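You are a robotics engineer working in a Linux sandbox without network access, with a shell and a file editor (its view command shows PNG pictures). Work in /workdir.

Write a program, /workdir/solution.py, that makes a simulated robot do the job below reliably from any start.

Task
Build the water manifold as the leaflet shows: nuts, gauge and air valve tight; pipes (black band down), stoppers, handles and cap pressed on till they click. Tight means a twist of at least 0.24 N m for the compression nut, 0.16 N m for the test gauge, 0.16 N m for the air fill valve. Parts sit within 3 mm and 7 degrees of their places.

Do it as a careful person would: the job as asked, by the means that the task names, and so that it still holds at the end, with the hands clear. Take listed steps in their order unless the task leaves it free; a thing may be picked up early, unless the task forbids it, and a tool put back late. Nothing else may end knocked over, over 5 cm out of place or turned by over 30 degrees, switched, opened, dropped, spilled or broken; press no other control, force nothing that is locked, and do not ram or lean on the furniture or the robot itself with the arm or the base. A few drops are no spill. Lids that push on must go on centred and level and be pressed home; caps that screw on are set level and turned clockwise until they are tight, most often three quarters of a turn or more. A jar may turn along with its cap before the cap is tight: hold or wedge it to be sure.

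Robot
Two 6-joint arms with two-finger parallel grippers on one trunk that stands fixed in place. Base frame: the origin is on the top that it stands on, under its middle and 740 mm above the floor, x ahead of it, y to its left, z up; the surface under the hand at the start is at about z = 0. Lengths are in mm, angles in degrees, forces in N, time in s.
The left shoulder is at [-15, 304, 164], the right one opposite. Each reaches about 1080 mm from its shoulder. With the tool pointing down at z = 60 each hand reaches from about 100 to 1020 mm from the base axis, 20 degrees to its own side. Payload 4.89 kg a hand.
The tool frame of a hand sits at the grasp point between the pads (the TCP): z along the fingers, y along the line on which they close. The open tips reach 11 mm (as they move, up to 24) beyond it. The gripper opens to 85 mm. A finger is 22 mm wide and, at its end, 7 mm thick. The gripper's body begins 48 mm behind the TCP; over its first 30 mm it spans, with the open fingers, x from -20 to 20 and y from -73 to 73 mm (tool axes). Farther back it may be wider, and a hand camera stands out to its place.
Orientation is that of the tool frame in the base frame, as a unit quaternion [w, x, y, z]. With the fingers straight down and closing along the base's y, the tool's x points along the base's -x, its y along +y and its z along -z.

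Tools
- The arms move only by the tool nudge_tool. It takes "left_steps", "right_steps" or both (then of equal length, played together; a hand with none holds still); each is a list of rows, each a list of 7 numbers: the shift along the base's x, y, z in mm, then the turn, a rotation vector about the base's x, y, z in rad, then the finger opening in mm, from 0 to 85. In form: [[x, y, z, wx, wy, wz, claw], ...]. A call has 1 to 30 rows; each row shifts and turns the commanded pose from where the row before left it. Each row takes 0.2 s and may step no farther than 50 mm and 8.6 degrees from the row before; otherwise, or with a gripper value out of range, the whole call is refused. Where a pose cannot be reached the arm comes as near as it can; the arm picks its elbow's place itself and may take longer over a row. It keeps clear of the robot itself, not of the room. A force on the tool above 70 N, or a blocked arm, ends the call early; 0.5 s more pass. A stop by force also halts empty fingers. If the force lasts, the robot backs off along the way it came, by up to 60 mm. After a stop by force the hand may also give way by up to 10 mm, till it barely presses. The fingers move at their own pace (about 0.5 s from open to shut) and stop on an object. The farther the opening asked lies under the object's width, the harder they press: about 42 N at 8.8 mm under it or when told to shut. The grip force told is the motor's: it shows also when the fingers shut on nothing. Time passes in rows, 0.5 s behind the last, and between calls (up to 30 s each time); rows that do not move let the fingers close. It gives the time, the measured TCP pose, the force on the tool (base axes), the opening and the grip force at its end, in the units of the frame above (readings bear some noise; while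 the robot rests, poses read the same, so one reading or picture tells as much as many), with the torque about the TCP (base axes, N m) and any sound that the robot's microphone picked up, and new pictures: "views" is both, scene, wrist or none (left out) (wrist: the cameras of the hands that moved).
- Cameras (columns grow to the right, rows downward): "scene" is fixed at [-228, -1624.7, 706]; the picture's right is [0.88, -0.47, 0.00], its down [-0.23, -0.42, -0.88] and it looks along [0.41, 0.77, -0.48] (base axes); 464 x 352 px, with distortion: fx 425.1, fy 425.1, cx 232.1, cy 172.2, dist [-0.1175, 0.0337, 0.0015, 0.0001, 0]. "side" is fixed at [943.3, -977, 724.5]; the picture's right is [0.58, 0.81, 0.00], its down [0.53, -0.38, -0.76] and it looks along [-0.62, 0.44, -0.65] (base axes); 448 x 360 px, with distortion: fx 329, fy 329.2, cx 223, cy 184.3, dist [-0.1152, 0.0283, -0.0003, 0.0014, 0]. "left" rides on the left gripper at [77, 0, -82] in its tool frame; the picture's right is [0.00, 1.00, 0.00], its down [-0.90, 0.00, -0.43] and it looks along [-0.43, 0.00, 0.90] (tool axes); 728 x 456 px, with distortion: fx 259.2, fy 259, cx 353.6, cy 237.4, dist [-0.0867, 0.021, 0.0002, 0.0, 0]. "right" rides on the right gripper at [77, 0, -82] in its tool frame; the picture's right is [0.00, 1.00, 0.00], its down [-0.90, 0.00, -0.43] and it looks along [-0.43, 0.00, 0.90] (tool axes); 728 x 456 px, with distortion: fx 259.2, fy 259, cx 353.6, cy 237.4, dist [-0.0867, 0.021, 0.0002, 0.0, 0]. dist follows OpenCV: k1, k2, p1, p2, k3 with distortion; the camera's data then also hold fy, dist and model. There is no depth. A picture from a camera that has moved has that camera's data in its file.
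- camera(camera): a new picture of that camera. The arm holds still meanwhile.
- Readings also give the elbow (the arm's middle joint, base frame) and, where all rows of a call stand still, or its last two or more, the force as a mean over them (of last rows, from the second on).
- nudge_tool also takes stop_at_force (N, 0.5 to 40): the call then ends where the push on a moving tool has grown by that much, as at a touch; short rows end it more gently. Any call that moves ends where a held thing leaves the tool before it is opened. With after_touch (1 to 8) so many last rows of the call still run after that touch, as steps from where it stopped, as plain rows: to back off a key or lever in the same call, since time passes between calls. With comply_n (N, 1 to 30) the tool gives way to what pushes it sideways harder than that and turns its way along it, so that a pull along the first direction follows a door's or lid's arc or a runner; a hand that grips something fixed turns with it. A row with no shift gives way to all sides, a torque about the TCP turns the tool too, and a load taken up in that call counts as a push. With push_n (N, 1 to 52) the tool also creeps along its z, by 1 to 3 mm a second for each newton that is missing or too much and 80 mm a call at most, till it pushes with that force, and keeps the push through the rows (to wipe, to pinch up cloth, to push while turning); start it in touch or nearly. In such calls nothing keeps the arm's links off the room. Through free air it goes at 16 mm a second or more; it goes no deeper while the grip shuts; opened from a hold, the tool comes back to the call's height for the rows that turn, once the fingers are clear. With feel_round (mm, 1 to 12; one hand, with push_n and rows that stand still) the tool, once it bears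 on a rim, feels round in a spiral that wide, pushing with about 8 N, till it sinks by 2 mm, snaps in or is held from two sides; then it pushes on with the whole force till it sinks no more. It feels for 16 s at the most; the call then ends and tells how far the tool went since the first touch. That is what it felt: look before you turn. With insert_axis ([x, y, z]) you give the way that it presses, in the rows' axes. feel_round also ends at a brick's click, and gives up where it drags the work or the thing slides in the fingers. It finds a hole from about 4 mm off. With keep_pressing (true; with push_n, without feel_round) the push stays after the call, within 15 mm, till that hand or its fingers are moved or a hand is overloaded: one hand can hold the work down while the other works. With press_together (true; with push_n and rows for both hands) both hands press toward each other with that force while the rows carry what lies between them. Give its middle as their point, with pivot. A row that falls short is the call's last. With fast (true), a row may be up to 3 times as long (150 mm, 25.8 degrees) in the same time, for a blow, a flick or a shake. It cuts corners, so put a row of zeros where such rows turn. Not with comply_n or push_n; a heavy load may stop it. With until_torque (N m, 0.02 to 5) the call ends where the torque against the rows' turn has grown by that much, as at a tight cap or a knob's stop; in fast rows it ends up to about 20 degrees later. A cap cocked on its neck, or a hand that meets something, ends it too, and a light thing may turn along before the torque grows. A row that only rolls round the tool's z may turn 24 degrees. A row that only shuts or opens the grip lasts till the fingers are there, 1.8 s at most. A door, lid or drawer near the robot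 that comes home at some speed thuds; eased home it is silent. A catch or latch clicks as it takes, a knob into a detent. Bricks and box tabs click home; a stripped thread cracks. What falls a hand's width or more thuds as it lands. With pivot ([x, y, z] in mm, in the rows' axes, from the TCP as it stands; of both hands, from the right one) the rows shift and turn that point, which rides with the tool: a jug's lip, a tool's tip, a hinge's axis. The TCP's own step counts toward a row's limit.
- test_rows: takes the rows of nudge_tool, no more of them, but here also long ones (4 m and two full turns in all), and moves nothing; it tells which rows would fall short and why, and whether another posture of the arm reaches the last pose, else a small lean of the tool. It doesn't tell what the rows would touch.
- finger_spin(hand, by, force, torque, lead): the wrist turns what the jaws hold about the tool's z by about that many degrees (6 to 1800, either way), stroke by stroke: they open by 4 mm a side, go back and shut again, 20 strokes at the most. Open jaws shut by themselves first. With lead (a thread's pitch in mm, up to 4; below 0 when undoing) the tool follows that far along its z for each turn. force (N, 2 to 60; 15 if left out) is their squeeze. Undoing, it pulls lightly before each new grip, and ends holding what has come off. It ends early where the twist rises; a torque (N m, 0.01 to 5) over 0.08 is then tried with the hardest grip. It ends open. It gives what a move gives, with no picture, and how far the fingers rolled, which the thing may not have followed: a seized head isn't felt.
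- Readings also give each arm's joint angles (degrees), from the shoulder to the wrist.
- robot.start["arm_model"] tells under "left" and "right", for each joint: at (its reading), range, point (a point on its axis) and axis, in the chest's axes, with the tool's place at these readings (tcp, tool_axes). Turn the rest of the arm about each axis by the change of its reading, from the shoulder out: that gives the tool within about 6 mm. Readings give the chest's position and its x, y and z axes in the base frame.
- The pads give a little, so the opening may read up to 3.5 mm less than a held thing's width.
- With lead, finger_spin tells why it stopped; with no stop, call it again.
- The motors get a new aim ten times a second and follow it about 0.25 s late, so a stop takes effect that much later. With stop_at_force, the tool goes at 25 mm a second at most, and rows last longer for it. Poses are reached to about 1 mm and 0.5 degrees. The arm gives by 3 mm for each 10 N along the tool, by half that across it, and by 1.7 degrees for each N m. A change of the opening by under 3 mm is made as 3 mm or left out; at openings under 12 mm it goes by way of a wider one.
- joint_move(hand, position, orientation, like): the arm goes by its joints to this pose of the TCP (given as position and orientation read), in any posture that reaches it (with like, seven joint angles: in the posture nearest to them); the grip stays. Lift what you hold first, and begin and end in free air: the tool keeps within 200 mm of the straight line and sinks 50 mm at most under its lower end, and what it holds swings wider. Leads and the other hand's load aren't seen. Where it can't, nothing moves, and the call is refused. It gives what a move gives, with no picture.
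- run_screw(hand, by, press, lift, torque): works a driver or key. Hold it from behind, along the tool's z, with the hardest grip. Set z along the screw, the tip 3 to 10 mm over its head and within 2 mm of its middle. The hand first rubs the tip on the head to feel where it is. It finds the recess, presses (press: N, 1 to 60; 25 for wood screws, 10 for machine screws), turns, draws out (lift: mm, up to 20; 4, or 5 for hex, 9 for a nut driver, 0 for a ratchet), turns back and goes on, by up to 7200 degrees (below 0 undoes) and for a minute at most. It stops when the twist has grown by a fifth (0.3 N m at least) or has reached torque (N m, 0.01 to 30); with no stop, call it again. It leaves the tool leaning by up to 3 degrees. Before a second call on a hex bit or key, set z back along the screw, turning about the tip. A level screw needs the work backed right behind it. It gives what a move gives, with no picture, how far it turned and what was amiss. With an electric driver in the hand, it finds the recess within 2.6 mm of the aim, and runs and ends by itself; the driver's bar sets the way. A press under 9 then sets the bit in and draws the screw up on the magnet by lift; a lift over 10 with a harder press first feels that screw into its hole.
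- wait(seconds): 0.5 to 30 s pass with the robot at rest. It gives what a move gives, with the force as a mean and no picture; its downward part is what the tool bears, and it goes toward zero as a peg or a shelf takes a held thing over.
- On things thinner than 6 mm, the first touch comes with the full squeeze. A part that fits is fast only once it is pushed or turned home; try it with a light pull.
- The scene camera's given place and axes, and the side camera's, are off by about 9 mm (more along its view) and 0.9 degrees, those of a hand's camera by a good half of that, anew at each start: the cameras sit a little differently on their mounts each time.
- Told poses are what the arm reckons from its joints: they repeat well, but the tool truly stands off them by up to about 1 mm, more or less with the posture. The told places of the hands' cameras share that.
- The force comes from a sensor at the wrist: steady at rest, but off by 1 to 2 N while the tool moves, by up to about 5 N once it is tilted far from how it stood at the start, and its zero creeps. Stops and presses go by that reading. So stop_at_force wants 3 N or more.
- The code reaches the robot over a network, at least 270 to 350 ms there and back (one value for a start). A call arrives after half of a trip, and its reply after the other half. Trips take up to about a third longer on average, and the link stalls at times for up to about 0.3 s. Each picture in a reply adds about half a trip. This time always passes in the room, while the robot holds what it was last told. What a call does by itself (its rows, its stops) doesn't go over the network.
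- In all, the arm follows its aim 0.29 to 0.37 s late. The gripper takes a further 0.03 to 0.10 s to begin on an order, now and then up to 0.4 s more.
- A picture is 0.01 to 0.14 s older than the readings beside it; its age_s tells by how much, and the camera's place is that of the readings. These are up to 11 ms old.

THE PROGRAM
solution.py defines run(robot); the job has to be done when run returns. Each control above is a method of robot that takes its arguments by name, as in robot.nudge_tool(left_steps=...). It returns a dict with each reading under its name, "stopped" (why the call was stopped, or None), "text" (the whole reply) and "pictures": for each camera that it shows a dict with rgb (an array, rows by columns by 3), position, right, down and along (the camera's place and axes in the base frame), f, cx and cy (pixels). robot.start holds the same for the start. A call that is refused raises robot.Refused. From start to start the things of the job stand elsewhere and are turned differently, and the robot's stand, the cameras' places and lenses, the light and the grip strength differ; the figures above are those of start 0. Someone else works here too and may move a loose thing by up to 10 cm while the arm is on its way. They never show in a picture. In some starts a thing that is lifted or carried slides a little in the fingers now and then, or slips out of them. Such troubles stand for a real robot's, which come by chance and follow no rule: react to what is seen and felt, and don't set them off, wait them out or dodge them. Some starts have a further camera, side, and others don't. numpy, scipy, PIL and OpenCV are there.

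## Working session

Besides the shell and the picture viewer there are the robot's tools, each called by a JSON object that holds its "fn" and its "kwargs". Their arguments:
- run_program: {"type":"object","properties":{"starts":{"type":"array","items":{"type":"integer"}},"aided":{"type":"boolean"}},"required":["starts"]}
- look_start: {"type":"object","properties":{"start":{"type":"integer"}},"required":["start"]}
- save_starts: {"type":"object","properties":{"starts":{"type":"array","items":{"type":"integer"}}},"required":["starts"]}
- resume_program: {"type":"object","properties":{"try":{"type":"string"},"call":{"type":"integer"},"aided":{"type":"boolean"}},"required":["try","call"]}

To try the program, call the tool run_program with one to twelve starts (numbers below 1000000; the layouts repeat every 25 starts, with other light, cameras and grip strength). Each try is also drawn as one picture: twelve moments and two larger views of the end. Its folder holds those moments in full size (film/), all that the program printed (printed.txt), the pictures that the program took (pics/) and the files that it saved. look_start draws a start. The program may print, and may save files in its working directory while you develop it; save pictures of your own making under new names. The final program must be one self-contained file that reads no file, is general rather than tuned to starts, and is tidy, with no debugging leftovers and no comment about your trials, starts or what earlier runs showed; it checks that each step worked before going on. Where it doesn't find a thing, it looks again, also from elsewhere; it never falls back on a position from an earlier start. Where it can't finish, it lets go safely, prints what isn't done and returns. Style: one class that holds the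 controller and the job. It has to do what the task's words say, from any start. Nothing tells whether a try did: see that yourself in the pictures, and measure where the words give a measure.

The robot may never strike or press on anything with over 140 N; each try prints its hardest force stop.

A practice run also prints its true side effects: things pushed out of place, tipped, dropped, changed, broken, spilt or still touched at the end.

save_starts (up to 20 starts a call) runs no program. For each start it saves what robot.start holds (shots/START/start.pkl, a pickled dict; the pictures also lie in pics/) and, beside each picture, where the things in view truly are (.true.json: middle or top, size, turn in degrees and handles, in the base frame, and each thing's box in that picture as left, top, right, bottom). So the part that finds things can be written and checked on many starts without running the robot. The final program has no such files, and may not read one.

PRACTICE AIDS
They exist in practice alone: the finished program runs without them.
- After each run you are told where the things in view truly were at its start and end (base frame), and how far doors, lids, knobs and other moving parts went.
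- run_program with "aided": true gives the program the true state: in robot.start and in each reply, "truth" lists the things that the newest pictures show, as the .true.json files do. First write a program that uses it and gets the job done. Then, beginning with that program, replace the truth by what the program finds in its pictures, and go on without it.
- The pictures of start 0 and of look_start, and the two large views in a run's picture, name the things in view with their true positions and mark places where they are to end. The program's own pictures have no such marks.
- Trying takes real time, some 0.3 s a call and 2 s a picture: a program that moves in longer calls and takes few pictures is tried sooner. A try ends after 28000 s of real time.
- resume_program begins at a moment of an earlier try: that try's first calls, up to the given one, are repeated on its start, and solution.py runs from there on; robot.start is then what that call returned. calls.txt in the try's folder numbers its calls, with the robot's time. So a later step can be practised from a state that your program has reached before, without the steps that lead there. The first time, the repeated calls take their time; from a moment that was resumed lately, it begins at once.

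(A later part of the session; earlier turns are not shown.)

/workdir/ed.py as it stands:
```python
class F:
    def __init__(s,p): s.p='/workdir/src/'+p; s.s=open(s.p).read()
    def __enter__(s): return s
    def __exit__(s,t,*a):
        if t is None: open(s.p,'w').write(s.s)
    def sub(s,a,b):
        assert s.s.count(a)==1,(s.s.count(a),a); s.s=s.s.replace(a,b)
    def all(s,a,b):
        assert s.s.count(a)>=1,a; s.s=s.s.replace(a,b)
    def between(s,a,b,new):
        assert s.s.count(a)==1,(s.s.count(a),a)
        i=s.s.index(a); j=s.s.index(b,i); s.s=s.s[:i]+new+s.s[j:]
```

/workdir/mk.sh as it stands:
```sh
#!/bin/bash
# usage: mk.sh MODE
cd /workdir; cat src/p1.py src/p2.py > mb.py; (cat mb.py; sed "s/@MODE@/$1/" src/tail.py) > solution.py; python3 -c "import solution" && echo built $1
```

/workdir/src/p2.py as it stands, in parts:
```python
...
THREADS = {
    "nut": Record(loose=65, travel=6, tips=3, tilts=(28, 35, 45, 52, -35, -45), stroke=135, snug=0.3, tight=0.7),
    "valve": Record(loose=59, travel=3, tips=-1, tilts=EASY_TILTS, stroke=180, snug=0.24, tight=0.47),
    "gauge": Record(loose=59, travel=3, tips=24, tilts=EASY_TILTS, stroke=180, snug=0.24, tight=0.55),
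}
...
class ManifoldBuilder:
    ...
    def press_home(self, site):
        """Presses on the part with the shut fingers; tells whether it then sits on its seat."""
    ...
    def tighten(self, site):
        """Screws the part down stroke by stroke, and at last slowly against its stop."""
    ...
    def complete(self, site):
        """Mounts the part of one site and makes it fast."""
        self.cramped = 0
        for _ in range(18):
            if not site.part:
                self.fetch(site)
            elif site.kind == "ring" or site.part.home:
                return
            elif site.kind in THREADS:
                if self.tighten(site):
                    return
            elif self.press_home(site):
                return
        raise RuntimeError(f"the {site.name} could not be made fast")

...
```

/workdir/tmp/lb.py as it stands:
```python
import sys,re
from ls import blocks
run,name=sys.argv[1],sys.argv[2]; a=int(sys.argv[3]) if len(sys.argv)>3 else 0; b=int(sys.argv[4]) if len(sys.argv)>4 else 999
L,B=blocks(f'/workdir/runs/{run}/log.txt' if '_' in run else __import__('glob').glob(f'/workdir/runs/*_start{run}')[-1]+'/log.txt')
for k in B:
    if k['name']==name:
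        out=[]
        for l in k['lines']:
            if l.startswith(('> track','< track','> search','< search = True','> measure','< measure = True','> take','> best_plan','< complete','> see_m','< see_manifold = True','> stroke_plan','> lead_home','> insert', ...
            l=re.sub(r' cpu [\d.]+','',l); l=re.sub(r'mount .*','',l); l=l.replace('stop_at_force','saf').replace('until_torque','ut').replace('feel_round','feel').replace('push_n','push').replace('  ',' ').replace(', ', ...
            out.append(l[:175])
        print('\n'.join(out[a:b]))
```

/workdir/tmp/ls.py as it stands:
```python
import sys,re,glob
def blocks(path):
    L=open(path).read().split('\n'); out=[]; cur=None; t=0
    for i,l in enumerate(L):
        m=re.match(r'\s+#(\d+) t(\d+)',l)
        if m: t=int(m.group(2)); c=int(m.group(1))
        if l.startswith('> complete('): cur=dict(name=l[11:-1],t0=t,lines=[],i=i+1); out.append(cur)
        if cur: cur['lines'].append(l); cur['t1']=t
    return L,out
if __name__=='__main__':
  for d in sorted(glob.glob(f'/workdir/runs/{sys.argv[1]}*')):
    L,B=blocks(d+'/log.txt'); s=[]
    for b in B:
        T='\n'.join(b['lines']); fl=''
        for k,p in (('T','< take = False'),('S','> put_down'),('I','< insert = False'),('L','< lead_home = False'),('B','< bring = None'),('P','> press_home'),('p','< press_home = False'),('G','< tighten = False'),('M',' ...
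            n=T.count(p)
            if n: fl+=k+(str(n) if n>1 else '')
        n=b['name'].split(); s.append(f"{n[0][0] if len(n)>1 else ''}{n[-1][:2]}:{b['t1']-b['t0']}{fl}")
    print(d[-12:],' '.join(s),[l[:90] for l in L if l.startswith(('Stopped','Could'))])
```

```bash
cd /workdir/tmp; export OMP_NUM_THREADS=1; python3 lb.py 256 "red stopper" | grep -v "picture$" | grep -v " g85 " | cut -c1-150 | grep -v "^< examine = " | head -34; echo; python3 lb.py 262 "white handle" | grep -v "picture$" | grep -v " g85 " | cut -c1-150 | grep -v "^< examine = " | sed -n 8,40p
```

```text
< best_plan = plan right direct=False cost=7.9 w=(20 21.5) black stopper lying [446.9 169.7] dir 58 r265 s1.12 tool [450.5 175.5 26.7] y58 t2 rest [11
  #241 t552 r 12r g34 [451.4 177.2 86.3] y59 t2 34.4 F [-0.2 0.3 -0.4] Tz 0.01
 measured black stopper lying [446.8 169.5] dir 58 r175 s1.11
  #243 t554 r 1r g34 [451.1 177.1 76.6] y58 t2 34.4 F [0.4 0.3 0.2] Tz 0.01
  #244 t557 r 11r g34 saf=8 [450.0 175.8 26.8] y58 t2 34.4 F [0.9 0.4 0.7] Tz 0.0
  #245 t558 r 1r g0 [449.9 175.9 27.1] y58 t2 20.9 F [0.5 0.2 0.9] Tz -0.01
  #246 t560 r 2r g0 [450.2 176.0 52.3] y58 t2 20.9 F [0.5 0.0 -0.1] Tz -0.01
> put_down([119.7 -133.7 10.1 y130.0])
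DROP black stopper in row 8 of 16
  #247 t564 r 10r g34 [256.3 21.9 263.1] y40 t0 34.0 F [1.2 0.6 0.0] Tz 0.0 HEARD thud
  #248 t565 r 1r g0 [256.3 22.0 262.6] y40 t1 0.0 F [0.7 0.6 -0.1] Tz 0.01
> examine(red stopper [257. 18. 12.])
 examined black stopper inverted [255.1 18.8] dir 21 r100 s0.91 EX STRAY z33.6 up-1.00
> clearing_plan(black stopper inverted [255.1 18.8] dir 21 r100 s0.91 EX STRAY z33.6 up-1.00)
< clearing_plan = None
> clearing_plan(black stopper inverted [255.1 18.8] dir 21 r100 s0.91 EX STRAY z33.6 up-1.00)
< clearing_plan = None
> clearing_plan(black stopper inverted [255.1 18.8] dir 21 r100 s0.91 EX STRAY z33.6 up-1.00)
< clearing_plan = None
> clearing_plan(black stopper inverted [255.1 18.8] dir 21 r100 s0.91 EX STRAY z33.6 up-1.00)
< clearing_plan = None
< search = False
> examine(red stopper [255. 19. 34.])
 examined black stopper inverted [255.1 18.8] dir -63 r100 s0.97 EX STRAY z33.0 up-1.00
> examine(red stopper [217. 387. 10.])
 examined black stopper lying [217.4 387.6] dir -165 r100 s0.99 EX
> clearing_plan(black stopper inverted [255.1 18.8] dir -63 r100 s0.97 EX STRAY z33.0 up-1.00)
< clearing_plan = None
> clearing_plan(black stopper inverted [255.1 18.8] dir -63 r100 s0.97 EX STRAY z33.0 up-1.00)
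< clearing_plan = None
< search = False
> examine(red stopper [217. 388. 10.])
 examined black stopper lying [217.4 387.6] dir -166 r100 s0.98 EX
> examine(red stopper [255. 19. 33.])

  #349 t877 r 2r g0 [180.7 -374.2 48.6] y-4 t55 42.0 F [-1.3 1.5 0.9] Tz 0.21
DROP white handle in row 22 of 23
  #350 t883 r 23r g54 [173.5 -141.5 128.6] y-0 t-35 54.3 F [0.4 0.8 -0.5] Tz -0.06 HEARD thud
  #351 t884 r 1r g0 [173.5 -141.5 128.7] y-0 t-35 0.0 F [0.5 1.0 -0.2] Tz -0.07
< bring = None
< insert = False
> examine(white handle [ 199. -106.  12.])
 examined white handle lying [ 192.7 -104.4] dir -171 r100 s0.82 EX STRAY z39.9 up-0.00
> clearing_plan(white handle lying [ 192.7 -104.4] dir -171 r100 s0.82 EX STRAY z39.9 up-0.00)
< clearing_plan = None
> clearing_plan(white handle lying [ 192.7 -104.4] dir -171 r100 s0.82 EX STRAY z39.9 up-0.00)
< clearing_plan = None
> clearing_plan(white handle lying [ 192.7 -104.4] dir -171 r100 s0.82 EX STRAY z39.9 up-0.00)
< clearing_plan = None
> clearing_plan(white handle lying [ 192.7 -104.4] dir -171 r100 s0.82 EX STRAY z39.9 up-0.00)
< clearing_plan = None
< search = False
> examine(white handle [ 193. -104.  40.])
 examined white handle lying [ 192.5 -104.6] dir -171 r100 s0.90 EX STRAY z40.1 up0.00
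> clearing_plan(white handle lying [ 192.5 -104.6] dir -171 r100 s0.90 EX STRAY z40.1 up0.00)
< clearing_plan = None
> clearing_plan(white handle lying [ 192.5 -104.6] dir -171 r100 s0.90 EX STRAY z40.1 up0.00)
< clearing_plan = None
< search = False
> examine(white handle [ 192. -105.  40.])
> examine(white handle [ 468. -205.  12.])
> examine(white handle [ 191. -108.  12.])
 examined white handle lying [ 192.7 -104.4] dir -171 r100 s0.83 EX STRAY z39.8 up-0.00
> clearing_plan(white handle lying [ 192.7 -104.4] dir -171 r100 s0.83 EX STRAY z39.8 up-0.00)
< clearing_plan = None
> clearing_plan(white handle lying [ 192.7 -104.4] dir -171 r100 s0.83 EX STRAY z39.8 up-0.00)
< clearing_plan = None
< search = False
```

```bash
cd /workdir; cat > tmp/e11.py <<'E'
from ed import F
with F('p2.py') as f:
    f.sub('''            elif site.kind == "ring" or site.part.home:
                return
            elif site.kind in THREADS:
                if self.tighten(site):
                    return
            elif self.press_home(site):
                return
''','''            elif site.kind in THREADS:
                if self.tighten(site):
                    return
            elif site.kind == "ring" or site.part.home or self.press_home(site):
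                return
''')
E
python3 -c "exec(open('tmp/e11.py').read())"; sleep 400; cat tmp/dA.out tmp/dB.out
```

```text
0 clock 1194 cpu 383 staged 7 parks 0 pi25 pi23 pi24 ri23 ri24 ri25 nu193 nu143 nu129 st26 st42 st43 ha57 ha48! ha46 va165 ca29 ga126
1 clock 1157 cpu 35 staged 6 parks 0 pi24 pi23 pi23 ri24 ri24 ri25 nu193 nu129 nu133 st57 st44 st43 ha40 ha50 ha26 va150 ca20 ga129
2 clock 1106 cpu 88 staged 4 parks 0 pi23 pi23 pi25 ri24 ri24 ri24 nu193 nu129 nu146 st24 st24 st24 ha43 ha49 ha60 va129 ca20 ga125
3 clock 1135 cpu 77 staged 4 parks 0 pi24 pi23 pi24 ri24 ri25 ri26 nu184 nu128 nu156 st26 st25 st24 ha30 ha46 ha70 va147 ca20 ga133
4 clock 1237 cpu 135 staged 9 parks 0 pi24 pi23 pi24 ri25 ri25 ri25 nu193 nu141 nu129 st41 st49 st46 ha72 ha66 ha65 va136 ca22 ga130
5 clock 1194 cpu 34 staged 5 parks 0 pi24 pi23 pi24 ri26 ri26 ri24 nu196 nu133 nu147 st27 st26 st53 ha49 ha47 ha60 va145 ca20 ga146
6 clock 1140 cpu 34 staged 5 parks 0 pi24 pi23 pi24 ri23 ri24 ri25 nu193 nu130 nu128 st51 st42 st47 ha48 ha26 ha28 va155 ca20 ga129
7 clock 1159 cpu 32 staged 4 parks 0 pi25 pi24 pi25 ri24 ri28 ri24 nu196 nu133 nu148 st24 st26 st49 ha46 ha50 ha26 va154 ca20 ga138
8 clock 1194 cpu 33 staged 4 parks 2 pi24 pi23 pi24 ri26 ri26 ri25 nu194 nu131 nu145 st24 st26 st43 ha46 haL94 ha41 va148 ca19 ga136
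9 clock 1098 cpu 26 staged 3 parks 0 pi25 pi24 pi24 ri24 ri24 ri25 nu192 nu131 nu130 st24 st24 st49 ha26 ha46 ha45 va134 ca23 ga127
10 clock 1128 cpu 30 staged 5 parks 0 pi23 pi23 pi24 ri24 ri24 ri25 nu193 nu127 nu136 st24 st24 st45 ha45 ha49 ha43 va148 ca20 ga130
11 clock 1141 cpu 35 staged 6 parks 0 pi24 pi23 pi24 ri23 ri24 ri25 nu194 nu130 nu138 st40 st40 st41 ha50 ha43 ha44 va132 ca20 ga125
13 clock 1234 cpu 107 staged 8 parks 1 pi23 pi23 pi24 ri26 ri26 ri25 nu193 nu129 nu136 st24 st46 st48 ha43 haL106 haL62 vaL149 caL25 gaL127
14 clock 1154 cpu 44 staged 4 parks 1 pi24 pi23 pi24 ri24 ri23 ri25 nu192 nu130 nu132 st24 st24 st46 ha42 ha27 haL87 vaL152 caL21 gaL133
15 clock 1273 cpu 143 staged 8 parks 2 pi25 pi24 pi24 ri24 ri26 ri26 nu195 nu141 nu129 st24 st27 st44 ha63 haL115 ha78 va153 ca21 ga134
16 clock 1156 cpu 49 staged 7 parks 0 pi23 pi23 pi24 ri25 ri25 ri24 nu193 nu130 nu133 st24 st45 st43 ha47 ha62 ha42 va146 ca20 ga126
17 clock 1088 cpu 62 staged 4 parks 0 pi26 pi23 pi24 ri23 ri24 ri26 nu193 nu131 nu132 st24 st25 st0 FAIL(no blue stopper is to be found) ha24 ha54 ha63! va147 ca21 ga125
18 clock 1152 cpu 40 staged 4 parks 0 pi24 pi23 pi24 ri25 ri25 ri24 nu196 nu130 nu177 st26 st27 st43 ha42 ha44 ha47 va126 ca22 ga127
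19 clock 1151 cpu 34 staged 6 parks 0 pi24 pi23 pi24 ri23 ri24 ri23 nu193 nu130 nu132 st25 st42 st44 ha50 ha45 ha47 va154 ca21 ga126
20 clock 1199 cpu 59 staged 6 parks 1 pi25 pi23 pi25 ri23 ri24 ri25 nu193 nu131 nu136 st25 st46 st42 ha45 ha45 haL107 vaL132 caL23 gaL129
21 clock 1242 cpu 148 staged 5 parks 1 pi24 pi23 pi23 ri24 ri25 ri27 nu195 nu133 nu129 st23 st44 st50 ha47! ha44 ha26 vaL252 caL25 gaL129
22 clock 1140 cpu 27 staged 3 parks 1 pi23 pi22 pi23 ri24 ri24 ri25 nu193 nu134 nu129 st23 st42 st44 haL67 haL46 haL24 vaL139 caL28 gaL129
23 clock 1083 cpu 27 staged 3 parks 0 pi24 pi23 pi24 ri25 ri26 ri25 nu193 nu128 nu134 st23 st24 st41 ha26 ha46! ha44 va131 ca21 ga126
24 clock 1167 cpu 37 staged 7 parks 0 pi24 pi23 pi24 ri23 ri23 ri24 nu194 nu130 nu130 st50 st43 st47 ha44 ha42 ha44 va151 ca23 ga126
```

```bash
cd /workdir/tmp; sleep 100; tail -1 dA.out; export OMP_NUM_THREADS=1; grep -n "best_plan\|stroke_plan" dry0.txt | grep "^.*<" | sed 's/tool.*cpu/cpu/' | cut -c1-140 | awk '$NF>8'
```

```text
12 clock 1147 cpu 99 staged 5 parks 0 pi23 pi23 pi24 ri23 ri24 ri27 nu196 nu131 nu138 st24 st44 st38 ha27 ha28 ha66 va160 ca20 ga130
432:< best_plan = plan right direct=False cost=4.0 w=(42, 42) white handle lying [ 337.2 -988.2] dir -104 r373 s1.28 cpu 33.0
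481:< best_plan = None cpu 307.4
```

```bash
cd /workdir; ./mk.sh full; rm -rf tmp/src_015; cp -r src tmp/src_015
```

```text
built full
```

{"fn": "run_program", "kwargs": {"starts": [300,302,303,304,307,308,313,315,317,321,323,324]}}

```text
start 300: the program ran to its end; ended at 1592 s after 601 calls; force stops 0; side effects: none; picture: runs/015_start300/film.png
truly, at the start (base frame, mm): water manifold middle [278.0, -590.0, 42.0], turned -90.0 degrees; compression ring middle [403.0, -823.0, 5.0], turned 83.0 degrees; compression ring middle [106.0, -966.0, 5.0], turned -158.0 degrees; compression ring middle [424.0, -692.0, 5.0], turned 156.0 degrees; red pex pipe middle [417.0, -286.0, 53.0], turned -96.0 degrees; compression nut middle [135.0, -851.0, 11.0], turned 139.0 degrees; pipe stopper middle [360.0, -559.0, 11.0], turned 96.0 degrees; red valve handle middle [416.0, -922.0, 7.0], turned -43.0 degrees; white pex pipe middle [412.0, -336.0, 53.0], turned -96.0 degrees; compression nut middle [423.0, -766.0, 11.0], turned 120.0 degrees; pipe stopper middle [187.0, -303.0, 11.0], turned -66.0 degrees; white valve handle middle [338.0, -987.0, 7.0], turned -15.0 degrees; blue pex pipe middle [422.0, -236.0, 53.0], turned -96.0 degrees; compression nut middle [117.0, -614.0, 11.0], turned 14.0 degrees; pipe stopper middle [460.0, -587.0, 11.0], turned -143.0 degrees; blue valve handle middle [160.0, -675.0, 7.0], turned 124.0 degrees
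truly, at the end (base frame, mm): water manifold middle [277.0, -587.0, 42.0], turned -90.0 degrees; compression ring middle [289.0, -522.0, 72.0], turned 45.0 degrees; compression ring middle [290.0, -652.0, 72.0], turned -163.0 degrees; compression ring middle [290.0, -587.0, 72.0], turned -179.0 degrees; red pex pipe middle [289.0, -522.0, 113.0], turned -128.0 degrees; compression nut middle [289.0, -587.0, 70.0], turned -49.0 degrees; pipe stopper middle [290.0, -652.0, 158.0], turned 170.0 degrees; red valve handle middle [244.0, -522.0, 60.0], turned -90.0 degrees; white pex pipe middle [289.0, -587.0, 113.0], turned -126.0 degrees; compression nut middle [289.0, -522.0, 70.0], turned -92.0 degrees; pipe stopper middle [289.0, -587.0, 158.0], turned -75.0 degrees; white valve handle middle [244.0, -587.0, 60.0], turned 90.0 degrees; blue pex pipe middle [290.0, -652.0, 113.0], turned -100.0 degrees; compression nut middle [290.0, -652.0, 70.0], turned 151.0 degrees; pipe stopper middle [289.0, -522.0, 158.0], turned 100.0 degrees; blue valve handle middle [245.0, -652.0, 60.0], turned 90.0 degrees
calls 601 clock 1592.0 mounted 18 loose 0

start 302: the program ran to its end; ended at 1354 s after 538 calls; force stops 0; side effects: none; picture: runs/015_start302/film.png
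truly, at the start (base frame, mm): water manifold middle [260.0, -127.0, 42.0], turned -103.0 degrees; compression ring middle [398.0, -364.0, 5.0], turned 93.0 degrees; compression ring middle [224.0, -346.0, 5.0], turned -9.0 degrees; compression ring middle [391.0, -409.0, 5.0], turned 72.0 degrees; red pex pipe middle [332.0, 193.0, 53.0], turned -92.0 degrees; compression nut middle [54.0, -271.0, 11.0], turned 54.0 degrees; pipe stopper middle [313.0, 334.0, 11.0], turned 30.0 degrees; red valve handle middle [227.0, -481.0, 7.0], turned -84.0 degrees; white pex pipe middle [330.0, 143.0, 53.0], turned -92.0 degrees; compression nut middle [452.0, -140.0, 11.0], turned 122.0 degrees; pipe stopper middle [421.0, 262.0, 11.0], turned 10.0 degrees; white valve handle middle [460.0, 60.0, 7.0], turned -99.0 degrees; blue pex pipe middle [334.0, 243.0, 53.0], turned -92.0 degrees; compression nut middle [420.0, -500.0, 11.0], turned -122.0 degrees; pipe stopper middle [177.0, 259.0, 11.0], turned -167.0 degrees; blue valve handle middle [319.0, -491.0, 7.0], turned 10.0 degrees
truly, at the end (base frame, mm): water manifold middle [260.0, -126.0, 42.0], turned -103.0 degrees; compression ring middle [287.0, -66.0, 72.0], turned 99.0 degrees; compression ring middle [272.0, -129.0, 72.0], turned 75.0 degrees; red pex pipe middle [287.0, -66.0, 113.0], turned -146.0 degrees; compression nut middle [257.0, -192.0, 70.0], turned 60.0 degrees; pipe stopper middle [257.0, -192.0, 158.0], turned 91.0 degrees; red valve handle middle [243.0, -55.0, 60.0], turned 76.0 degrees; white pex pipe middle [272.0, -129.0, 113.0], turned -104.0 degrees; compression nut middle [272.0, -129.0, 70.0], turned -80.0 degrees; pipe stopper middle [272.0, -129.0, 158.0], turned -74.0 degrees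; white valve handle middle [228.0, -119.0, 60.0], turned 76.0 degrees; blue pex pipe middle [257.0, -192.0, 113.0], turned 180.0 degrees; compression nut middle [287.0, -66.0, 70.0], turned 61.0 degrees; pipe stopper middle [287.0, -66.0, 158.0], turned 166.0 degrees; blue valve handle middle [213.0, -182.0, 60.0], turned 76.0 degrees; test gauge middle [240.0, -260.0, 77.0], turned 26.0 degrees
calls 538 clock 1353.8 mounted 18 loose 0

start 303: the program ran to its end; ended at 1607 s after 616 calls; force stops 0; side effects: none; picture: runs/015_start303/film.png
truly, at the start (base frame, mm): water manifold middle [220.0, -154.0, 42.0], turned -92.0 degrees; compression ring middle [173.0, -565.0, 5.0], turned -137.0 degrees; compression ring middle [262.0, -372.0, 5.0], turned -78.0 degrees; compression ring middle [409.0, -427.0, 5.0], turned 1.0 degrees; red pex pipe middle [323.0, 112.0, 53.0], turned -110.0 degrees; compression nut middle [37.0, -108.0, 11.0], turned -34.0 degrees; pipe stopper middle [168.0, 261.0, 11.0], turned 73.0 degrees; red valve handle middle [231.0, -523.0, 7.0], turned -168.0 degrees; white pex pipe middle [306.0, 65.0, 53.0], turned -110.0 degrees; compression nut middle [399.0, -184.0, 11.0], turned -97.0 degrees; pipe stopper middle [408.0, 50.0, 11.0], turned -65.0 degrees; white valve handle middle [335.0, -269.0, 7.0], turned 32.0 degrees; blue pex pipe middle [340.0, 159.0, 53.0], turned -110.0 degrees; compression nut middle [402.0, -316.0, 11.0], turned -88.0 degrees; pipe stopper middle [94.0, -170.0, 11.0], turned -7.0 degrees; blue valve handle middle [258.0, -426.0, 7.0], turned -80.0 degrees
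truly, at the end (base frame, mm): water manifold middle [223.0, -156.0, 42.0], turned -93.0 degrees; compression ring middle [232.0, -221.0, 72.0], turned -143.0 degrees; compression ring middle [239.0, -91.0, 72.0], turned -77.0 degrees; compression ring middle [236.0, -157.0, 72.0], turned 76.0 degrees; red pex pipe middle [239.0, -92.0, 113.0], turned -97.0 degrees; compression nut middle [232.0, -221.0, 70.0], turned 67.0 degrees; pipe stopper middle [232.0, -221.0, 158.0], turned -60.0 degrees; red valve handle middle [194.0, -89.0, 60.0], turned 87.0 degrees; white pex pipe middle [236.0, -156.0, 113.0], turned -97.0 degrees; compression nut middle [236.0, -156.0, 70.0], turned 75.0 degrees; pipe stopper middle [239.0, -92.0, 158.0], turned -166.0 degrees; white valve handle middle [191.0, -154.0, 60.0], turned 86.0 degrees; blue pex pipe middle [232.0, -221.0, 113.0], turned -95.0 degrees; compression nut middle [239.0, -92.0, 70.0], turned 69.0 degrees; pipe stopper middle [236.0, -156.0, 158.0], turned -18.0 degrees; blue valve handle middle [187.0, -219.0, 60.0], turned -93.0 degrees
calls 616 clock 1606.4 mounted 18 loose 0

start 304: the program ran to its end; ended at 1369 s after 535 calls; force stops 0; side effects: none; picture: runs/015_start304/film.png
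truly, at the start (base frame, mm): water manifold middle [304.0, -491.0, 42.0], turned -98.0 degrees; compression ring middle [428.0, -854.0, 5.0], turned 46.0 degrees; compression ring middle [192.0, -627.0, 5.0], turned 107.0 degrees; compression ring middle [169.0, -892.0, 5.0], turned 30.0 degrees; red pex pipe middle [273.0, -206.0, 53.0], turned -92.0 degrees; compression nut middle [149.0, -527.0, 11.0], turned -128.0 degrees; pipe stopper middle [467.0, -181.0, 11.0], turned 159.0 degrees; red valve handle middle [441.0, -774.0, 7.0], turned 108.0 degrees; white pex pipe middle [271.0, -256.0, 53.0], turned -92.0 degrees; compression nut middle [66.0, -739.0, 11.0], turned 135.0 degrees; pipe stopper middle [179.0, -366.0, 11.0], turned -64.0 degrees; white valve handle middle [246.0, -894.0, 7.0], turned 172.0 degrees; blue pex pipe middle [275.0, -156.0, 53.0], turned -92.0 degrees; compression nut middle [489.0, -706.0, 11.0], turned 101.0 degrees; pipe stopper middle [370.0, -102.0, 11.0], turned -39.0 degrees; blue valve handle middle [112.0, -616.0, 7.0], turned -129.0 degrees
truly, at the end (base frame, mm): water manifold middle [304.0, -488.0, 42.0], turned -98.0 degrees; compression ring middle [318.0, -490.0, 72.0], turned 123.0 degrees; compression ring middle [326.0, -425.0, 72.0], turned 156.0 degrees; compression ring middle [307.0, -554.0, 72.0], turned 26.0 degrees; red pex pipe middle [326.0, -426.0, 113.0], turned -102.0 degrees; compression nut middle [307.0, -554.0, 70.0], turned -7.0 degrees; pipe stopper middle [467.0, -181.0, 11.0], turned 159.0 degrees; red valve handle middle [441.0, -774.0, 7.0], turned 108.0 degrees; white pex pipe middle [317.0, -490.0, 113.0], turned -101.0 degrees; compression nut middle [326.0, -426.0, 70.0],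 turned 72.0 degrees; pipe stopper middle [179.0, -366.0, 11.0], turned -64.0 degrees; white valve handle middle [246.0, -894.0, 7.0], turned 172.0 degrees; blue pex pipe middle [307.0, -554.0, 113.0], turned -104.0 degrees; compression nut middle [317.0, -490.0, 70.0], turned -64.0 degrees; pipe stopper middle [439.0, -630.0, 10.0], turned -30.0 degrees; blue valve handle middle [112.0, -616.0, 7.0], turned -129.0 degrees
calls 535 clock 1369.2 mounted 9 loose 8

start 307: the program ran to its end; ended at 1624 s after 649 calls; force stops 0; side effects: none; picture: runs/015_start307/film.png
truly, at the start (base frame, mm): water manifold middle [192.0, -198.0, 42.0], turned -177.0 degrees; compression ring middle [267.0, -481.0, 5.0], turned 88.0 degrees; compression ring middle [184.0, -372.0, 5.0], turned 106.0 degrees; compression ring middle [218.0, -543.0, 5.0], turned -173.0 degrees; red pex pipe middle [399.0, 119.0, 53.0], turned -74.0 degrees; compression nut middle [241.0, -600.0, 11.0], turned -164.0 degrees; pipe stopper middle [208.0, 40.0, 11.0], turned -162.0 degrees; red valve handle middle [387.0, -477.0, 7.0], turned -150.0 degrees; white pex pipe middle [413.0, 71.0, 53.0], turned -74.0 degrees; compression nut middle [337.0, -396.0, 11.0], turned -47.0 degrees; pipe stopper middle [273.0, 54.0, 11.0], turned -155.0 degrees; white valve handle middle [246.0, -432.0, 7.0], turned -172.0 degrees; blue pex pipe middle [385.0, 167.0, 53.0], turned -74.0 degrees; compression nut middle [443.0, -303.0, 11.0], turned -46.0 degrees; pipe stopper middle [156.0, 146.0, 11.0], turned -11.0 degrees; blue valve handle middle [454.0, -166.0, 7.0], turned 34.0 degrees
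truly, at the end (base frame, mm): water manifold middle [201.0, -191.0, 42.0], turned -178.0 degrees; compression ring middle [201.0, -204.0, 72.0], turned 101.0 degrees; compression ring middle [267.0, -202.0, 72.0], turned -101.0 degrees; red pex pipe middle [267.0, -201.0, 113.0], turned -147.0 degrees; compression nut middle [137.0, -207.0, 70.0], turned -3.0 degrees; pipe stopper middle [202.0, -204.0, 158.0], turned 167.0 degrees; red valve handle middle [265.0, -156.0, 60.0], turned 3.0 degrees; white pex pipe middle [202.0, -204.0, 113.0], turned -80.0 degrees; compression nut middle [267.0, -201.0, 70.0], turned 160.0 degrees; pipe stopper middle [267.0, -201.0, 158.0], turned 107.0 degrees; white valve handle middle [200.0, -159.0, 60.0], turned 2.0 degrees; blue pex pipe middle [137.0, -207.0, 113.0], turned -159.0 degrees; compression nut middle [202.0, -204.0, 70.0], turned 146.0 degrees; pipe stopper middle [137.0, -207.0, 158.0], turned 175.0 degrees; blue valve handle middle [454.0, -166.0, 7.0], turned 34.0 degrees; test gauge middle [313.0, -63.0, 22.0], turned -87.0 degrees
calls 649 clock 1623.3 mounted 14 loose 3

start 308: the program ran to its end; ended at 1644 s after 627 calls; force stops 0; side effects: none; picture: runs/015_start308/film.png
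truly, at the start (base frame, mm): water manifold middle [198.0, -184.0, 42.0], turned -176.0 degrees; compression ring middle [248.0, -511.0, 5.0], turned 111.0 degrees; compression ring middle [403.0, -390.0, 5.0], turned 34.0 degrees; compression ring middle [273.0, -586.0, 5.0], turned -11.0 degrees; red pex pipe middle [358.0, 40.0, 53.0], turned -76.0 degrees; compression nut middle [386.0, -311.0, 11.0], turned 70.0 degrees; pipe stopper middle [469.0, -114.0, 11.0], turned 26.0 degrees; red valve handle middle [169.0, -290.0, 7.0], turned -160.0 degrees; white pex pipe middle [370.0, -9.0, 53.0], turned -76.0 degrees; compression nut middle [424.0, -560.0, 11.0], turned -99.0 degrees; pipe stopper middle [272.0, 169.0, 11.0], turned -151.0 degrees; white valve handle middle [194.0, -377.0, 7.0], turned 176.0 degrees; blue pex pipe middle [346.0, 88.0, 53.0], turned -76.0 degrees; compression nut middle [161.0, -502.0, 11.0], turned 5.0 degrees; pipe stopper middle [450.0, 125.0, 11.0], turned 63.0 degrees; blue valve handle middle [313.0, -566.0, 7.0], turned 87.0 degrees
truly, at the end (base frame, mm): water manifold middle [196.0, -184.0, 42.0], turned -176.0 degrees; compression ring middle [132.0, -201.0, 72.0], turned 131.0 degrees; compression ring middle [197.0, -197.0, 72.0], turned 102.0 degrees; compression ring middle [262.0, -192.0, 72.0], turned -12.0 degrees; red pex pipe middle [262.0, -193.0, 113.0], turned -74.0 degrees; compression nut middle [197.0, -197.0, 70.0], turned -110.0 degrees; pipe stopper middle [262.0, -193.0, 158.0], turned 98.0 degrees; red valve handle middle [259.0, -148.0, 60.0], turned 3.0 degrees; white pex pipe middle [197.0, -197.0, 113.0], turned -88.0 degrees; compression nut middle [262.0, -193.0, 70.0], turned 49.0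 degrees; pipe stopper middle [132.0, -201.0, 158.0], turned -167.0 degrees; white valve handle middle [194.0, -152.0, 60.0], turned 3.0 degrees; blue pex pipe middle [132.0, -201.0, 113.0], turned -132.0 degrees; compression nut middle [132.0, -201.0, 70.0], turned -117.0 degrees; pipe stopper middle [197.0, -197.0, 158.0], turned 169.0 degrees; blue valve handle middle [129.0, -156.0, 60.0], turned 4.0 degrees
calls 627 clock 1644.3 mounted 18 loose 0

start 313: the program ran to its end; ended at 1745 s after 639 calls; force stops 0; side effects: none; picture: runs/015_start313/film.png
truly, at the start (base frame, mm): water manifold middle [230.0, -33.0, 42.0], turned -84.0 degrees; compression ring middle [121.0, -264.0, 5.0], turned 101.0 degrees; compression ring middle [164.0, -400.0, 5.0], turned -14.0 degrees; red pex pipe middle [275.0, 243.0, 53.0], turned -82.0 degrees; compression nut middle [116.0, -158.0, 11.0], turned -22.0 degrees; pipe stopper middle [83.0, 106.0, 11.0], turned -3.0 degrees; red valve handle middle [21.0, -162.0, 7.0], turned -42.0 degrees; white pex pipe middle [282.0, 194.0, 53.0], turned -82.0 degrees; compression nut middle [251.0, -348.0, 11.0], turned -17.0 degrees; pipe stopper middle [287.0, 360.0, 11.0], turned 44.0 degrees; white valve handle middle [379.0, -102.0, 7.0], turned 20.0 degrees; blue pex pipe middle [269.0, 293.0, 53.0], turned -82.0 degrees; compression nut middle [174.0, -303.0, 11.0], turned 43.0 degrees; pipe stopper middle [408.0, 86.0, 11.0], turned 33.0 degrees; blue valve handle middle [351.0, -388.0, 7.0], turned 4.0 degrees; test gauge middle [393.0, -253.0, 22.0], turned -1.0 degrees
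truly, at the end (base frame, mm): water manifold middle [231.0, -31.0, 42.0], turned -84.0 degrees; compression ring middle [243.0, -31.0, 72.0], turned 130.0 degrees; compression ring middle [250.0, -94.0, 72.0], turned -43.0 degrees; red pex pipe middle [236.0, 35.0, 113.0], turned -121.0 degrees; compression nut middle [243.0, -30.0, 70.0], turned 138.0 degrees; pipe stopper middle [236.0, 35.0, 158.0], turned 152.0 degrees; red valve handle middle [192.0, 30.0, 60.0], turned 96.0 degrees; white pex pipe middle [243.0, -30.0, 113.0], turned -93.0 degrees; compression nut middle [236.0, 35.0, 70.0], turned 124.0 degrees; pipe stopper middle [243.0, -30.0, 158.0], turned -69.0 degrees; white valve handle middle [199.0, -34.0, 60.0], turned 96.0 degrees; blue pex pipe middle [250.0, -94.0, 113.0], turned -151.0 degrees; compression nut middle [250.0, -94.0, 70.0], turned -113.0 degrees; pipe stopper middle [250.0, -94.0, 158.0], turned 175.0 degrees; blue valve handle middle [206.0, -99.0, 60.0], turned 96.0 degrees; test gauge middle [258.0, -164.0, 77.0], turned -53.0 degrees
calls 639 clock 1744.7 mounted 18 loose 0

start 315: the program ran to its end; ended at 1801 s after 644 calls; force stops 0; side effects: none; picture: runs/015_start315/film.png
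truly, at the start (base frame, mm): water manifold middle [181.0, -208.0, 42.0], turned -8.0 degrees; compression ring middle [442.0, -365.0, 5.0], turned 59.0 degrees; compression ring middle [331.0, -465.0, 5.0], turned 120.0 degrees; compression ring middle [429.0, -632.0, 5.0], turned 90.0 degrees; red pex pipe middle [349.0, 108.0, 53.0], turned -120.0 degrees; compression nut middle [220.0, -440.0, 11.0], turned -112.0 degrees; pipe stopper middle [203.0, 159.0, 11.0], turned -27.0 degrees; red valve handle middle [223.0, -538.0, 7.0], turned -80.0 degrees; white pex pipe middle [324.0, 64.0, 53.0], turned -120.0 degrees; compression nut middle [386.0, -410.0, 11.0], turned 41.0 degrees; pipe stopper middle [136.0, -68.0, 11.0], turned 130.0 degrees; white valve handle middle [154.0, -545.0, 7.0], turned 131.0 degrees; blue pex pipe middle [374.0, 151.0, 53.0], turned -120.0 degrees; compression nut middle [281.0, -406.0, 11.0], turned -58.0 degrees; pipe stopper middle [471.0, 119.0, 11.0], turned 131.0 degrees; blue valve handle middle [296.0, -519.0, 7.0], turned -124.0 degrees
truly, at the end (base frame, mm): water manifold middle [179.0, -206.0, 42.0], turned -8.0 degrees; compression ring middle [180.0, -194.0, 72.0], turned 86.0 degrees; compression ring middle [116.0, -185.0, 72.0], turned 129.0 degrees; compression ring middle [245.0, -202.0, 72.0], turned 76.0 degrees; red pex pipe middle [116.0, -185.0, 113.0], turned -68.0 degrees; compression nut middle [245.0, -202.0, 70.0], turned 29.0 degrees; pipe stopper middle [180.0, -193.0, 158.0], turned -23.0 degrees; red valve handle middle [110.0, -229.0, 60.0], turned 172.0 degrees; white pex pipe middle [180.0, -193.0, 113.0], turned -94.0 degrees; compression nut middle [180.0, -193.0, 70.0], turned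 175.0 degrees; pipe stopper middle [245.0, -202.0, 158.0], turned 87.0 degrees; white valve handle middle [174.0, -238.0, 60.0], turned -8.0 degrees; blue pex pipe middle [245.0, -202.0, 113.0], turned -98.0 degrees; compression nut middle [116.0, -185.0, 70.0], turned 67.0 degrees; pipe stopper middle [116.0, -185.0, 158.0], turned 112.0 degrees; blue valve handle middle [239.0, -247.0, 60.0], turned -8.0 degrees
calls 644 clock 1800.4 mounted 18 loose 0

start 317: the program ran to its end; ended at 1735 s after 639 calls; force stops 0; side effects: none; picture: runs/015_start317/film.png
truly, at the start (base frame, mm): water manifold middle [278.0, -90.0, 42.0], turned -90.0 degrees; compression ring middle [456.0, -128.0, 5.0], turned 20.0 degrees; compression ring middle [357.0, -527.0, 5.0], turned -162.0 degrees; compression ring middle [295.0, -334.0, 5.0], turned -114.0 degrees; red pex pipe middle [302.0, 242.0, 53.0], turned -94.0 degrees; compression nut middle [136.0, -156.0, 11.0], turned 141.0 degrees; pipe stopper middle [224.0, 338.0, 11.0], turned 85.0 degrees; red valve handle middle [116.0, -275.0, 7.0], turned -32.0 degrees; white pex pipe middle [299.0, 192.0, 53.0], turned -94.0 degrees; compression nut middle [324.0, -427.0, 11.0], turned -2.0 degrees; pipe stopper middle [362.0, -78.0, 11.0], turned -123.0 degrees; white valve handle middle [423.0, -479.0, 7.0], turned 151.0 degrees; blue pex pipe middle [306.0, 292.0, 53.0], turned -94.0 degrees; compression nut middle [209.0, -419.0, 11.0], turned 119.0 degrees; pipe stopper middle [393.0, 290.0, 11.0], turned 34.0 degrees; blue valve handle middle [224.0, -503.0, 7.0], turned -20.0 degrees
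truly, at the end (base frame, mm): water manifold middle [277.0, -85.0, 42.0], turned -90.0 degrees; compression ring middle [289.0, -85.0, 72.0], turned 63.0 degrees; compression ring middle [289.0, -150.0, 72.0], turned -161.0 degrees; compression ring middle [289.0, -20.0, 72.0], turned -116.0 degrees; red pex pipe middle [289.0, -20.0, 113.0], turned -139.0 degrees; compression nut middle [289.0, -85.0, 70.0], turned -114.0 degrees; pipe stopper middle [289.0, -150.0, 158.0], turned 158.0 degrees; red valve handle middle [244.0, -20.0, 60.0], turned 91.0 degrees; white pex pipe middle [289.0, -85.0, 113.0], turned -108.0 degrees; compression nut middle [289.0, -20.0, 70.0], turned 126.0 degrees; pipe stopper middle [289.0, -20.0, 158.0], turned -90.0 degrees; white valve handle middle [244.0, -85.0, 60.0], turned 90.0 degrees; blue pex pipe middle [289.0, -150.0, 113.0], turned -173.0 degrees; compression nut middle [289.0, -150.0, 70.0], turned -166.0 degrees; pipe stopper middle [289.0, -85.0, 158.0], turned -75.0 degrees; blue valve handle middle [244.0, -150.0, 60.0], turned 90.0 degrees
calls 639 clock 1735.1 mounted 18 loose 0

start 321: the program ran to its end; ended at 1346 s after 522 calls; force stops 0; side effects: none; picture: runs/015_start321/film.png
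truly, at the start (base frame, mm): water manifold middle [253.0, -34.0, 42.0], turned -2.0 degrees; compression ring middle [452.0, -38.0, 5.0], turned -2.0 degrees; compression ring middle [310.0, -482.0, 5.0], turned 47.0 degrees; compression ring middle [319.0, -203.0, 5.0], turned 109.0 degrees; red pex pipe middle [322.0, 200.0, 53.0], turned -89.0 degrees; compression nut middle [192.0, -347.0, 11.0], turned -47.0 degrees; pipe stopper middle [198.0, 119.0, 11.0], turned -116.0 degrees; red valve handle middle [407.0, -511.0, 7.0], turned 101.0 degrees; white pex pipe middle [322.0, 150.0, 53.0], turned -89.0 degrees; compression nut middle [421.0, -452.0, 11.0], turned -92.0 degrees; pipe stopper middle [431.0, 166.0, 11.0], turned 47.0 degrees; white valve handle middle [455.0, -165.0, 7.0], turned -36.0 degrees; blue pex pipe middle [321.0, 250.0, 53.0], turned -89.0 degrees; compression nut middle [60.0, -131.0, 11.0], turned -97.0 degrees; pipe stopper middle [144.0, 197.0, 11.0], turned 23.0 degrees; blue valve handle middle [177.0, -218.0, 7.0], turned 44.0 degrees
truly, at the end (base frame, mm): water manifold middle [249.0, -33.0, 42.0], turned -1.0 degrees; compression ring middle [185.0, -19.0, 72.0], turned -12.0 degrees; compression ring middle [315.0, -22.0, 72.0], turned -159.0 degrees; compression ring middle [249.0, -20.0, 72.0], turned -180.0 degrees; red pex pipe middle [184.0, -19.0, 113.0], turned -75.0 degrees; compression nut middle [314.0, -22.0, 70.0], turned 31.0 degrees; pipe stopper middle [249.0, -20.0, 158.0], turned -76.0 degrees; red valve handle middle [407.0, -511.0, 7.0], turned 101.0 degrees; white pex pipe middle [249.0, -20.0, 113.0], turned -90.0 degrees; compression nut middle [184.0, -19.0, 70.0], turned -164.0 degrees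; pipe stopper middle [138.0, 129.0, 11.0], turned -130.0 degrees; white valve handle middle [455.0, -165.0, 7.0], turned -36.0 degrees; blue pex pipe middle [314.0, -22.0, 113.0], turned -139.0 degrees; compression nut middle [249.0, -20.0, 70.0], turned 48.0 degrees; pipe stopper middle [184.0, -19.0, 158.0], turned -66.0 degrees; blue valve handle middle [177.0, -218.0, 7.0], turned 44.0 degrees
calls 522 clock 1346.0 mounted 11 loose 6

start 323: the program ran to its end; ended at 1407 s after 546 calls; force stops 0; side effects: none; picture: runs/015_start323/film.png
truly, at the start (base frame, mm): water manifold middle [277.0, -90.0, 42.0], turned -90.0 degrees; compression ring middle [269.0, -512.0, 5.0], turned 74.0 degrees; compression ring middle [447.0, -483.0, 5.0], turned -76.0 degrees; compression ring middle [351.0, -294.0, 5.0], turned 125.0 degrees; red pex pipe middle [391.0, 180.0, 53.0], turned -97.0 degrees; compression nut middle [456.0, -256.0, 11.0], turned -38.0 degrees; pipe stopper middle [372.0, -67.0, 11.0], turned 135.0 degrees; red valve handle middle [526.0, -403.0, 7.0], turned -157.0 degrees; white pex pipe middle [385.0, 130.0, 53.0], turned -97.0 degrees; compression nut middle [448.0, -29.0, 11.0], turned 177.0 degrees; pipe stopper middle [220.0, 169.0, 11.0], turned -114.0 degrees; white valve handle middle [342.0, -435.0, 7.0], turned 20.0 degrees; blue pex pipe middle [398.0, 230.0, 53.0], turned -97.0 degrees; compression nut middle [321.0, -364.0, 11.0], turned -91.0 degrees; pipe stopper middle [406.0, 293.0, 11.0], turned -109.0 degrees; blue valve handle middle [156.0, -324.0, 7.0], turned 82.0 degrees
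truly, at the end (base frame, mm): water manifold middle [277.0, -89.0, 42.0], turned -90.0 degrees; compression ring middle [290.0, -154.0, 72.0], turned 130.0 degrees; compression ring middle [290.0, -24.0, 72.0], turned -91.0 degrees; compression ring middle [289.0, -89.0, 72.0], turned -179.0 degrees; red pex pipe middle [289.0, -24.0, 113.0], turned -128.0 degrees; compression nut middle [290.0, -89.0, 70.0], turned 88.0 degrees; pipe stopper middle [290.0, -89.0, 158.0], turned 180.0 degrees; red valve handle middle [244.0, -24.0, 60.0], turned 90.0 degrees; white pex pipe middle [290.0, -89.0, 113.0], turned -113.0 degrees; compression nut middle [289.0, -24.0, 70.0], turned -25.0 degrees; pipe stopper middle [289.0, -24.0, 158.0], turned 165.0 degrees; white valve handle middle [245.0, -89.0, 60.0], turned 90.0 degrees; blue pex pipe middle [290.0, -154.0, 113.0], turned -176.0 degrees; compression nut middle [290.0, -154.0, 70.0], turned 40.0 degrees; pipe stopper middle [290.0, -154.0, 158.0], turned 177.0 degrees; blue valve handle middle [245.0, -154.0, 60.0], turned 90.0 degrees
calls 546 clock 1406.6 mounted 18 loose 0

start 324: the program ran to its end; ended at 1479 s after 586 calls; force stops 0; side effects: none; picture: runs/015_start324/film.png
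truly, at the start (base frame, mm): water manifold middle [282.0, 29.0, 42.0], turned -90.0 degrees; compression ring middle [182.0, 83.0, 5.0], turned -120.0 degrees; compression ring middle [485.0, -245.0, 5.0], turned 32.0 degrees; compression ring middle [399.0, -26.0, 5.0], turned -148.0 degrees; red pex pipe middle [316.0, 317.0, 53.0], turned -83.0 degrees; compression nut middle [78.0, -300.0, 11.0], turned 155.0 degrees; pipe stopper middle [423.0, 375.0, 11.0], turned -27.0 degrees; red valve handle middle [103.0, -140.0, 7.0], turned -129.0 degrees; white pex pipe middle [322.0, 268.0, 53.0], turned -83.0 degrees; compression nut middle [132.0, -209.0, 11.0], turned -53.0 degrees; pipe stopper middle [351.0, 425.0, 11.0], turned -22.0 degrees; white valve handle middle [324.0, -191.0, 7.0], turned -133.0 degrees; blue pex pipe middle [310.0, 367.0, 53.0], turned -83.0 degrees; compression nut middle [495.0, -364.0, 11.0], turned 129.0 degrees; pipe stopper middle [380.0, 171.0, 11.0], turned 0.0 degrees; blue valve handle middle [372.0, -354.0, 7.0], turned 56.0 degrees
truly, at the end (base frame, mm): water manifold middle [283.0, 28.0, 42.0], turned -89.0 degrees; compression ring middle [296.0, -37.0, 72.0], turned 58.0 degrees; compression ring middle [295.0, 28.0, 72.0], turned 178.0 degrees; red pex pipe middle [294.0, 93.0, 113.0], turned -53.0 degrees; compression nut middle [296.0, -37.0, 70.0], turned 163.0 degrees; pipe stopper middle [295.0, 28.0, 158.0], turned -176.0 degrees; red valve handle middle [249.0, 92.0, 60.0], turned 90.0 degrees; white pex pipe middle [295.0, 28.0, 113.0], turned -70.0 degrees; compression nut middle [294.0, 93.0, 70.0], turned 135.0 degrees; pipe stopper middle [296.0, -37.0, 158.0], turned -168.0 degrees; white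 valve handle middle [250.0, 27.0, 60.0], turned 90.0 degrees; blue pex pipe middle [296.0, -37.0, 113.0], turned -52.0 degrees; compression nut middle [295.0, 28.0, 70.0], turned -97.0 degrees; pipe stopper middle [294.0, 93.0, 158.0], turned 169.0 degrees; blue valve handle middle [251.0, -38.0, 60.0], turned 90.0 degrees; test gauge middle [297.0, -107.0, 77.0], turned 43.0 degrees
calls 586 clock 1478.4 mounted 18 loose 0
```

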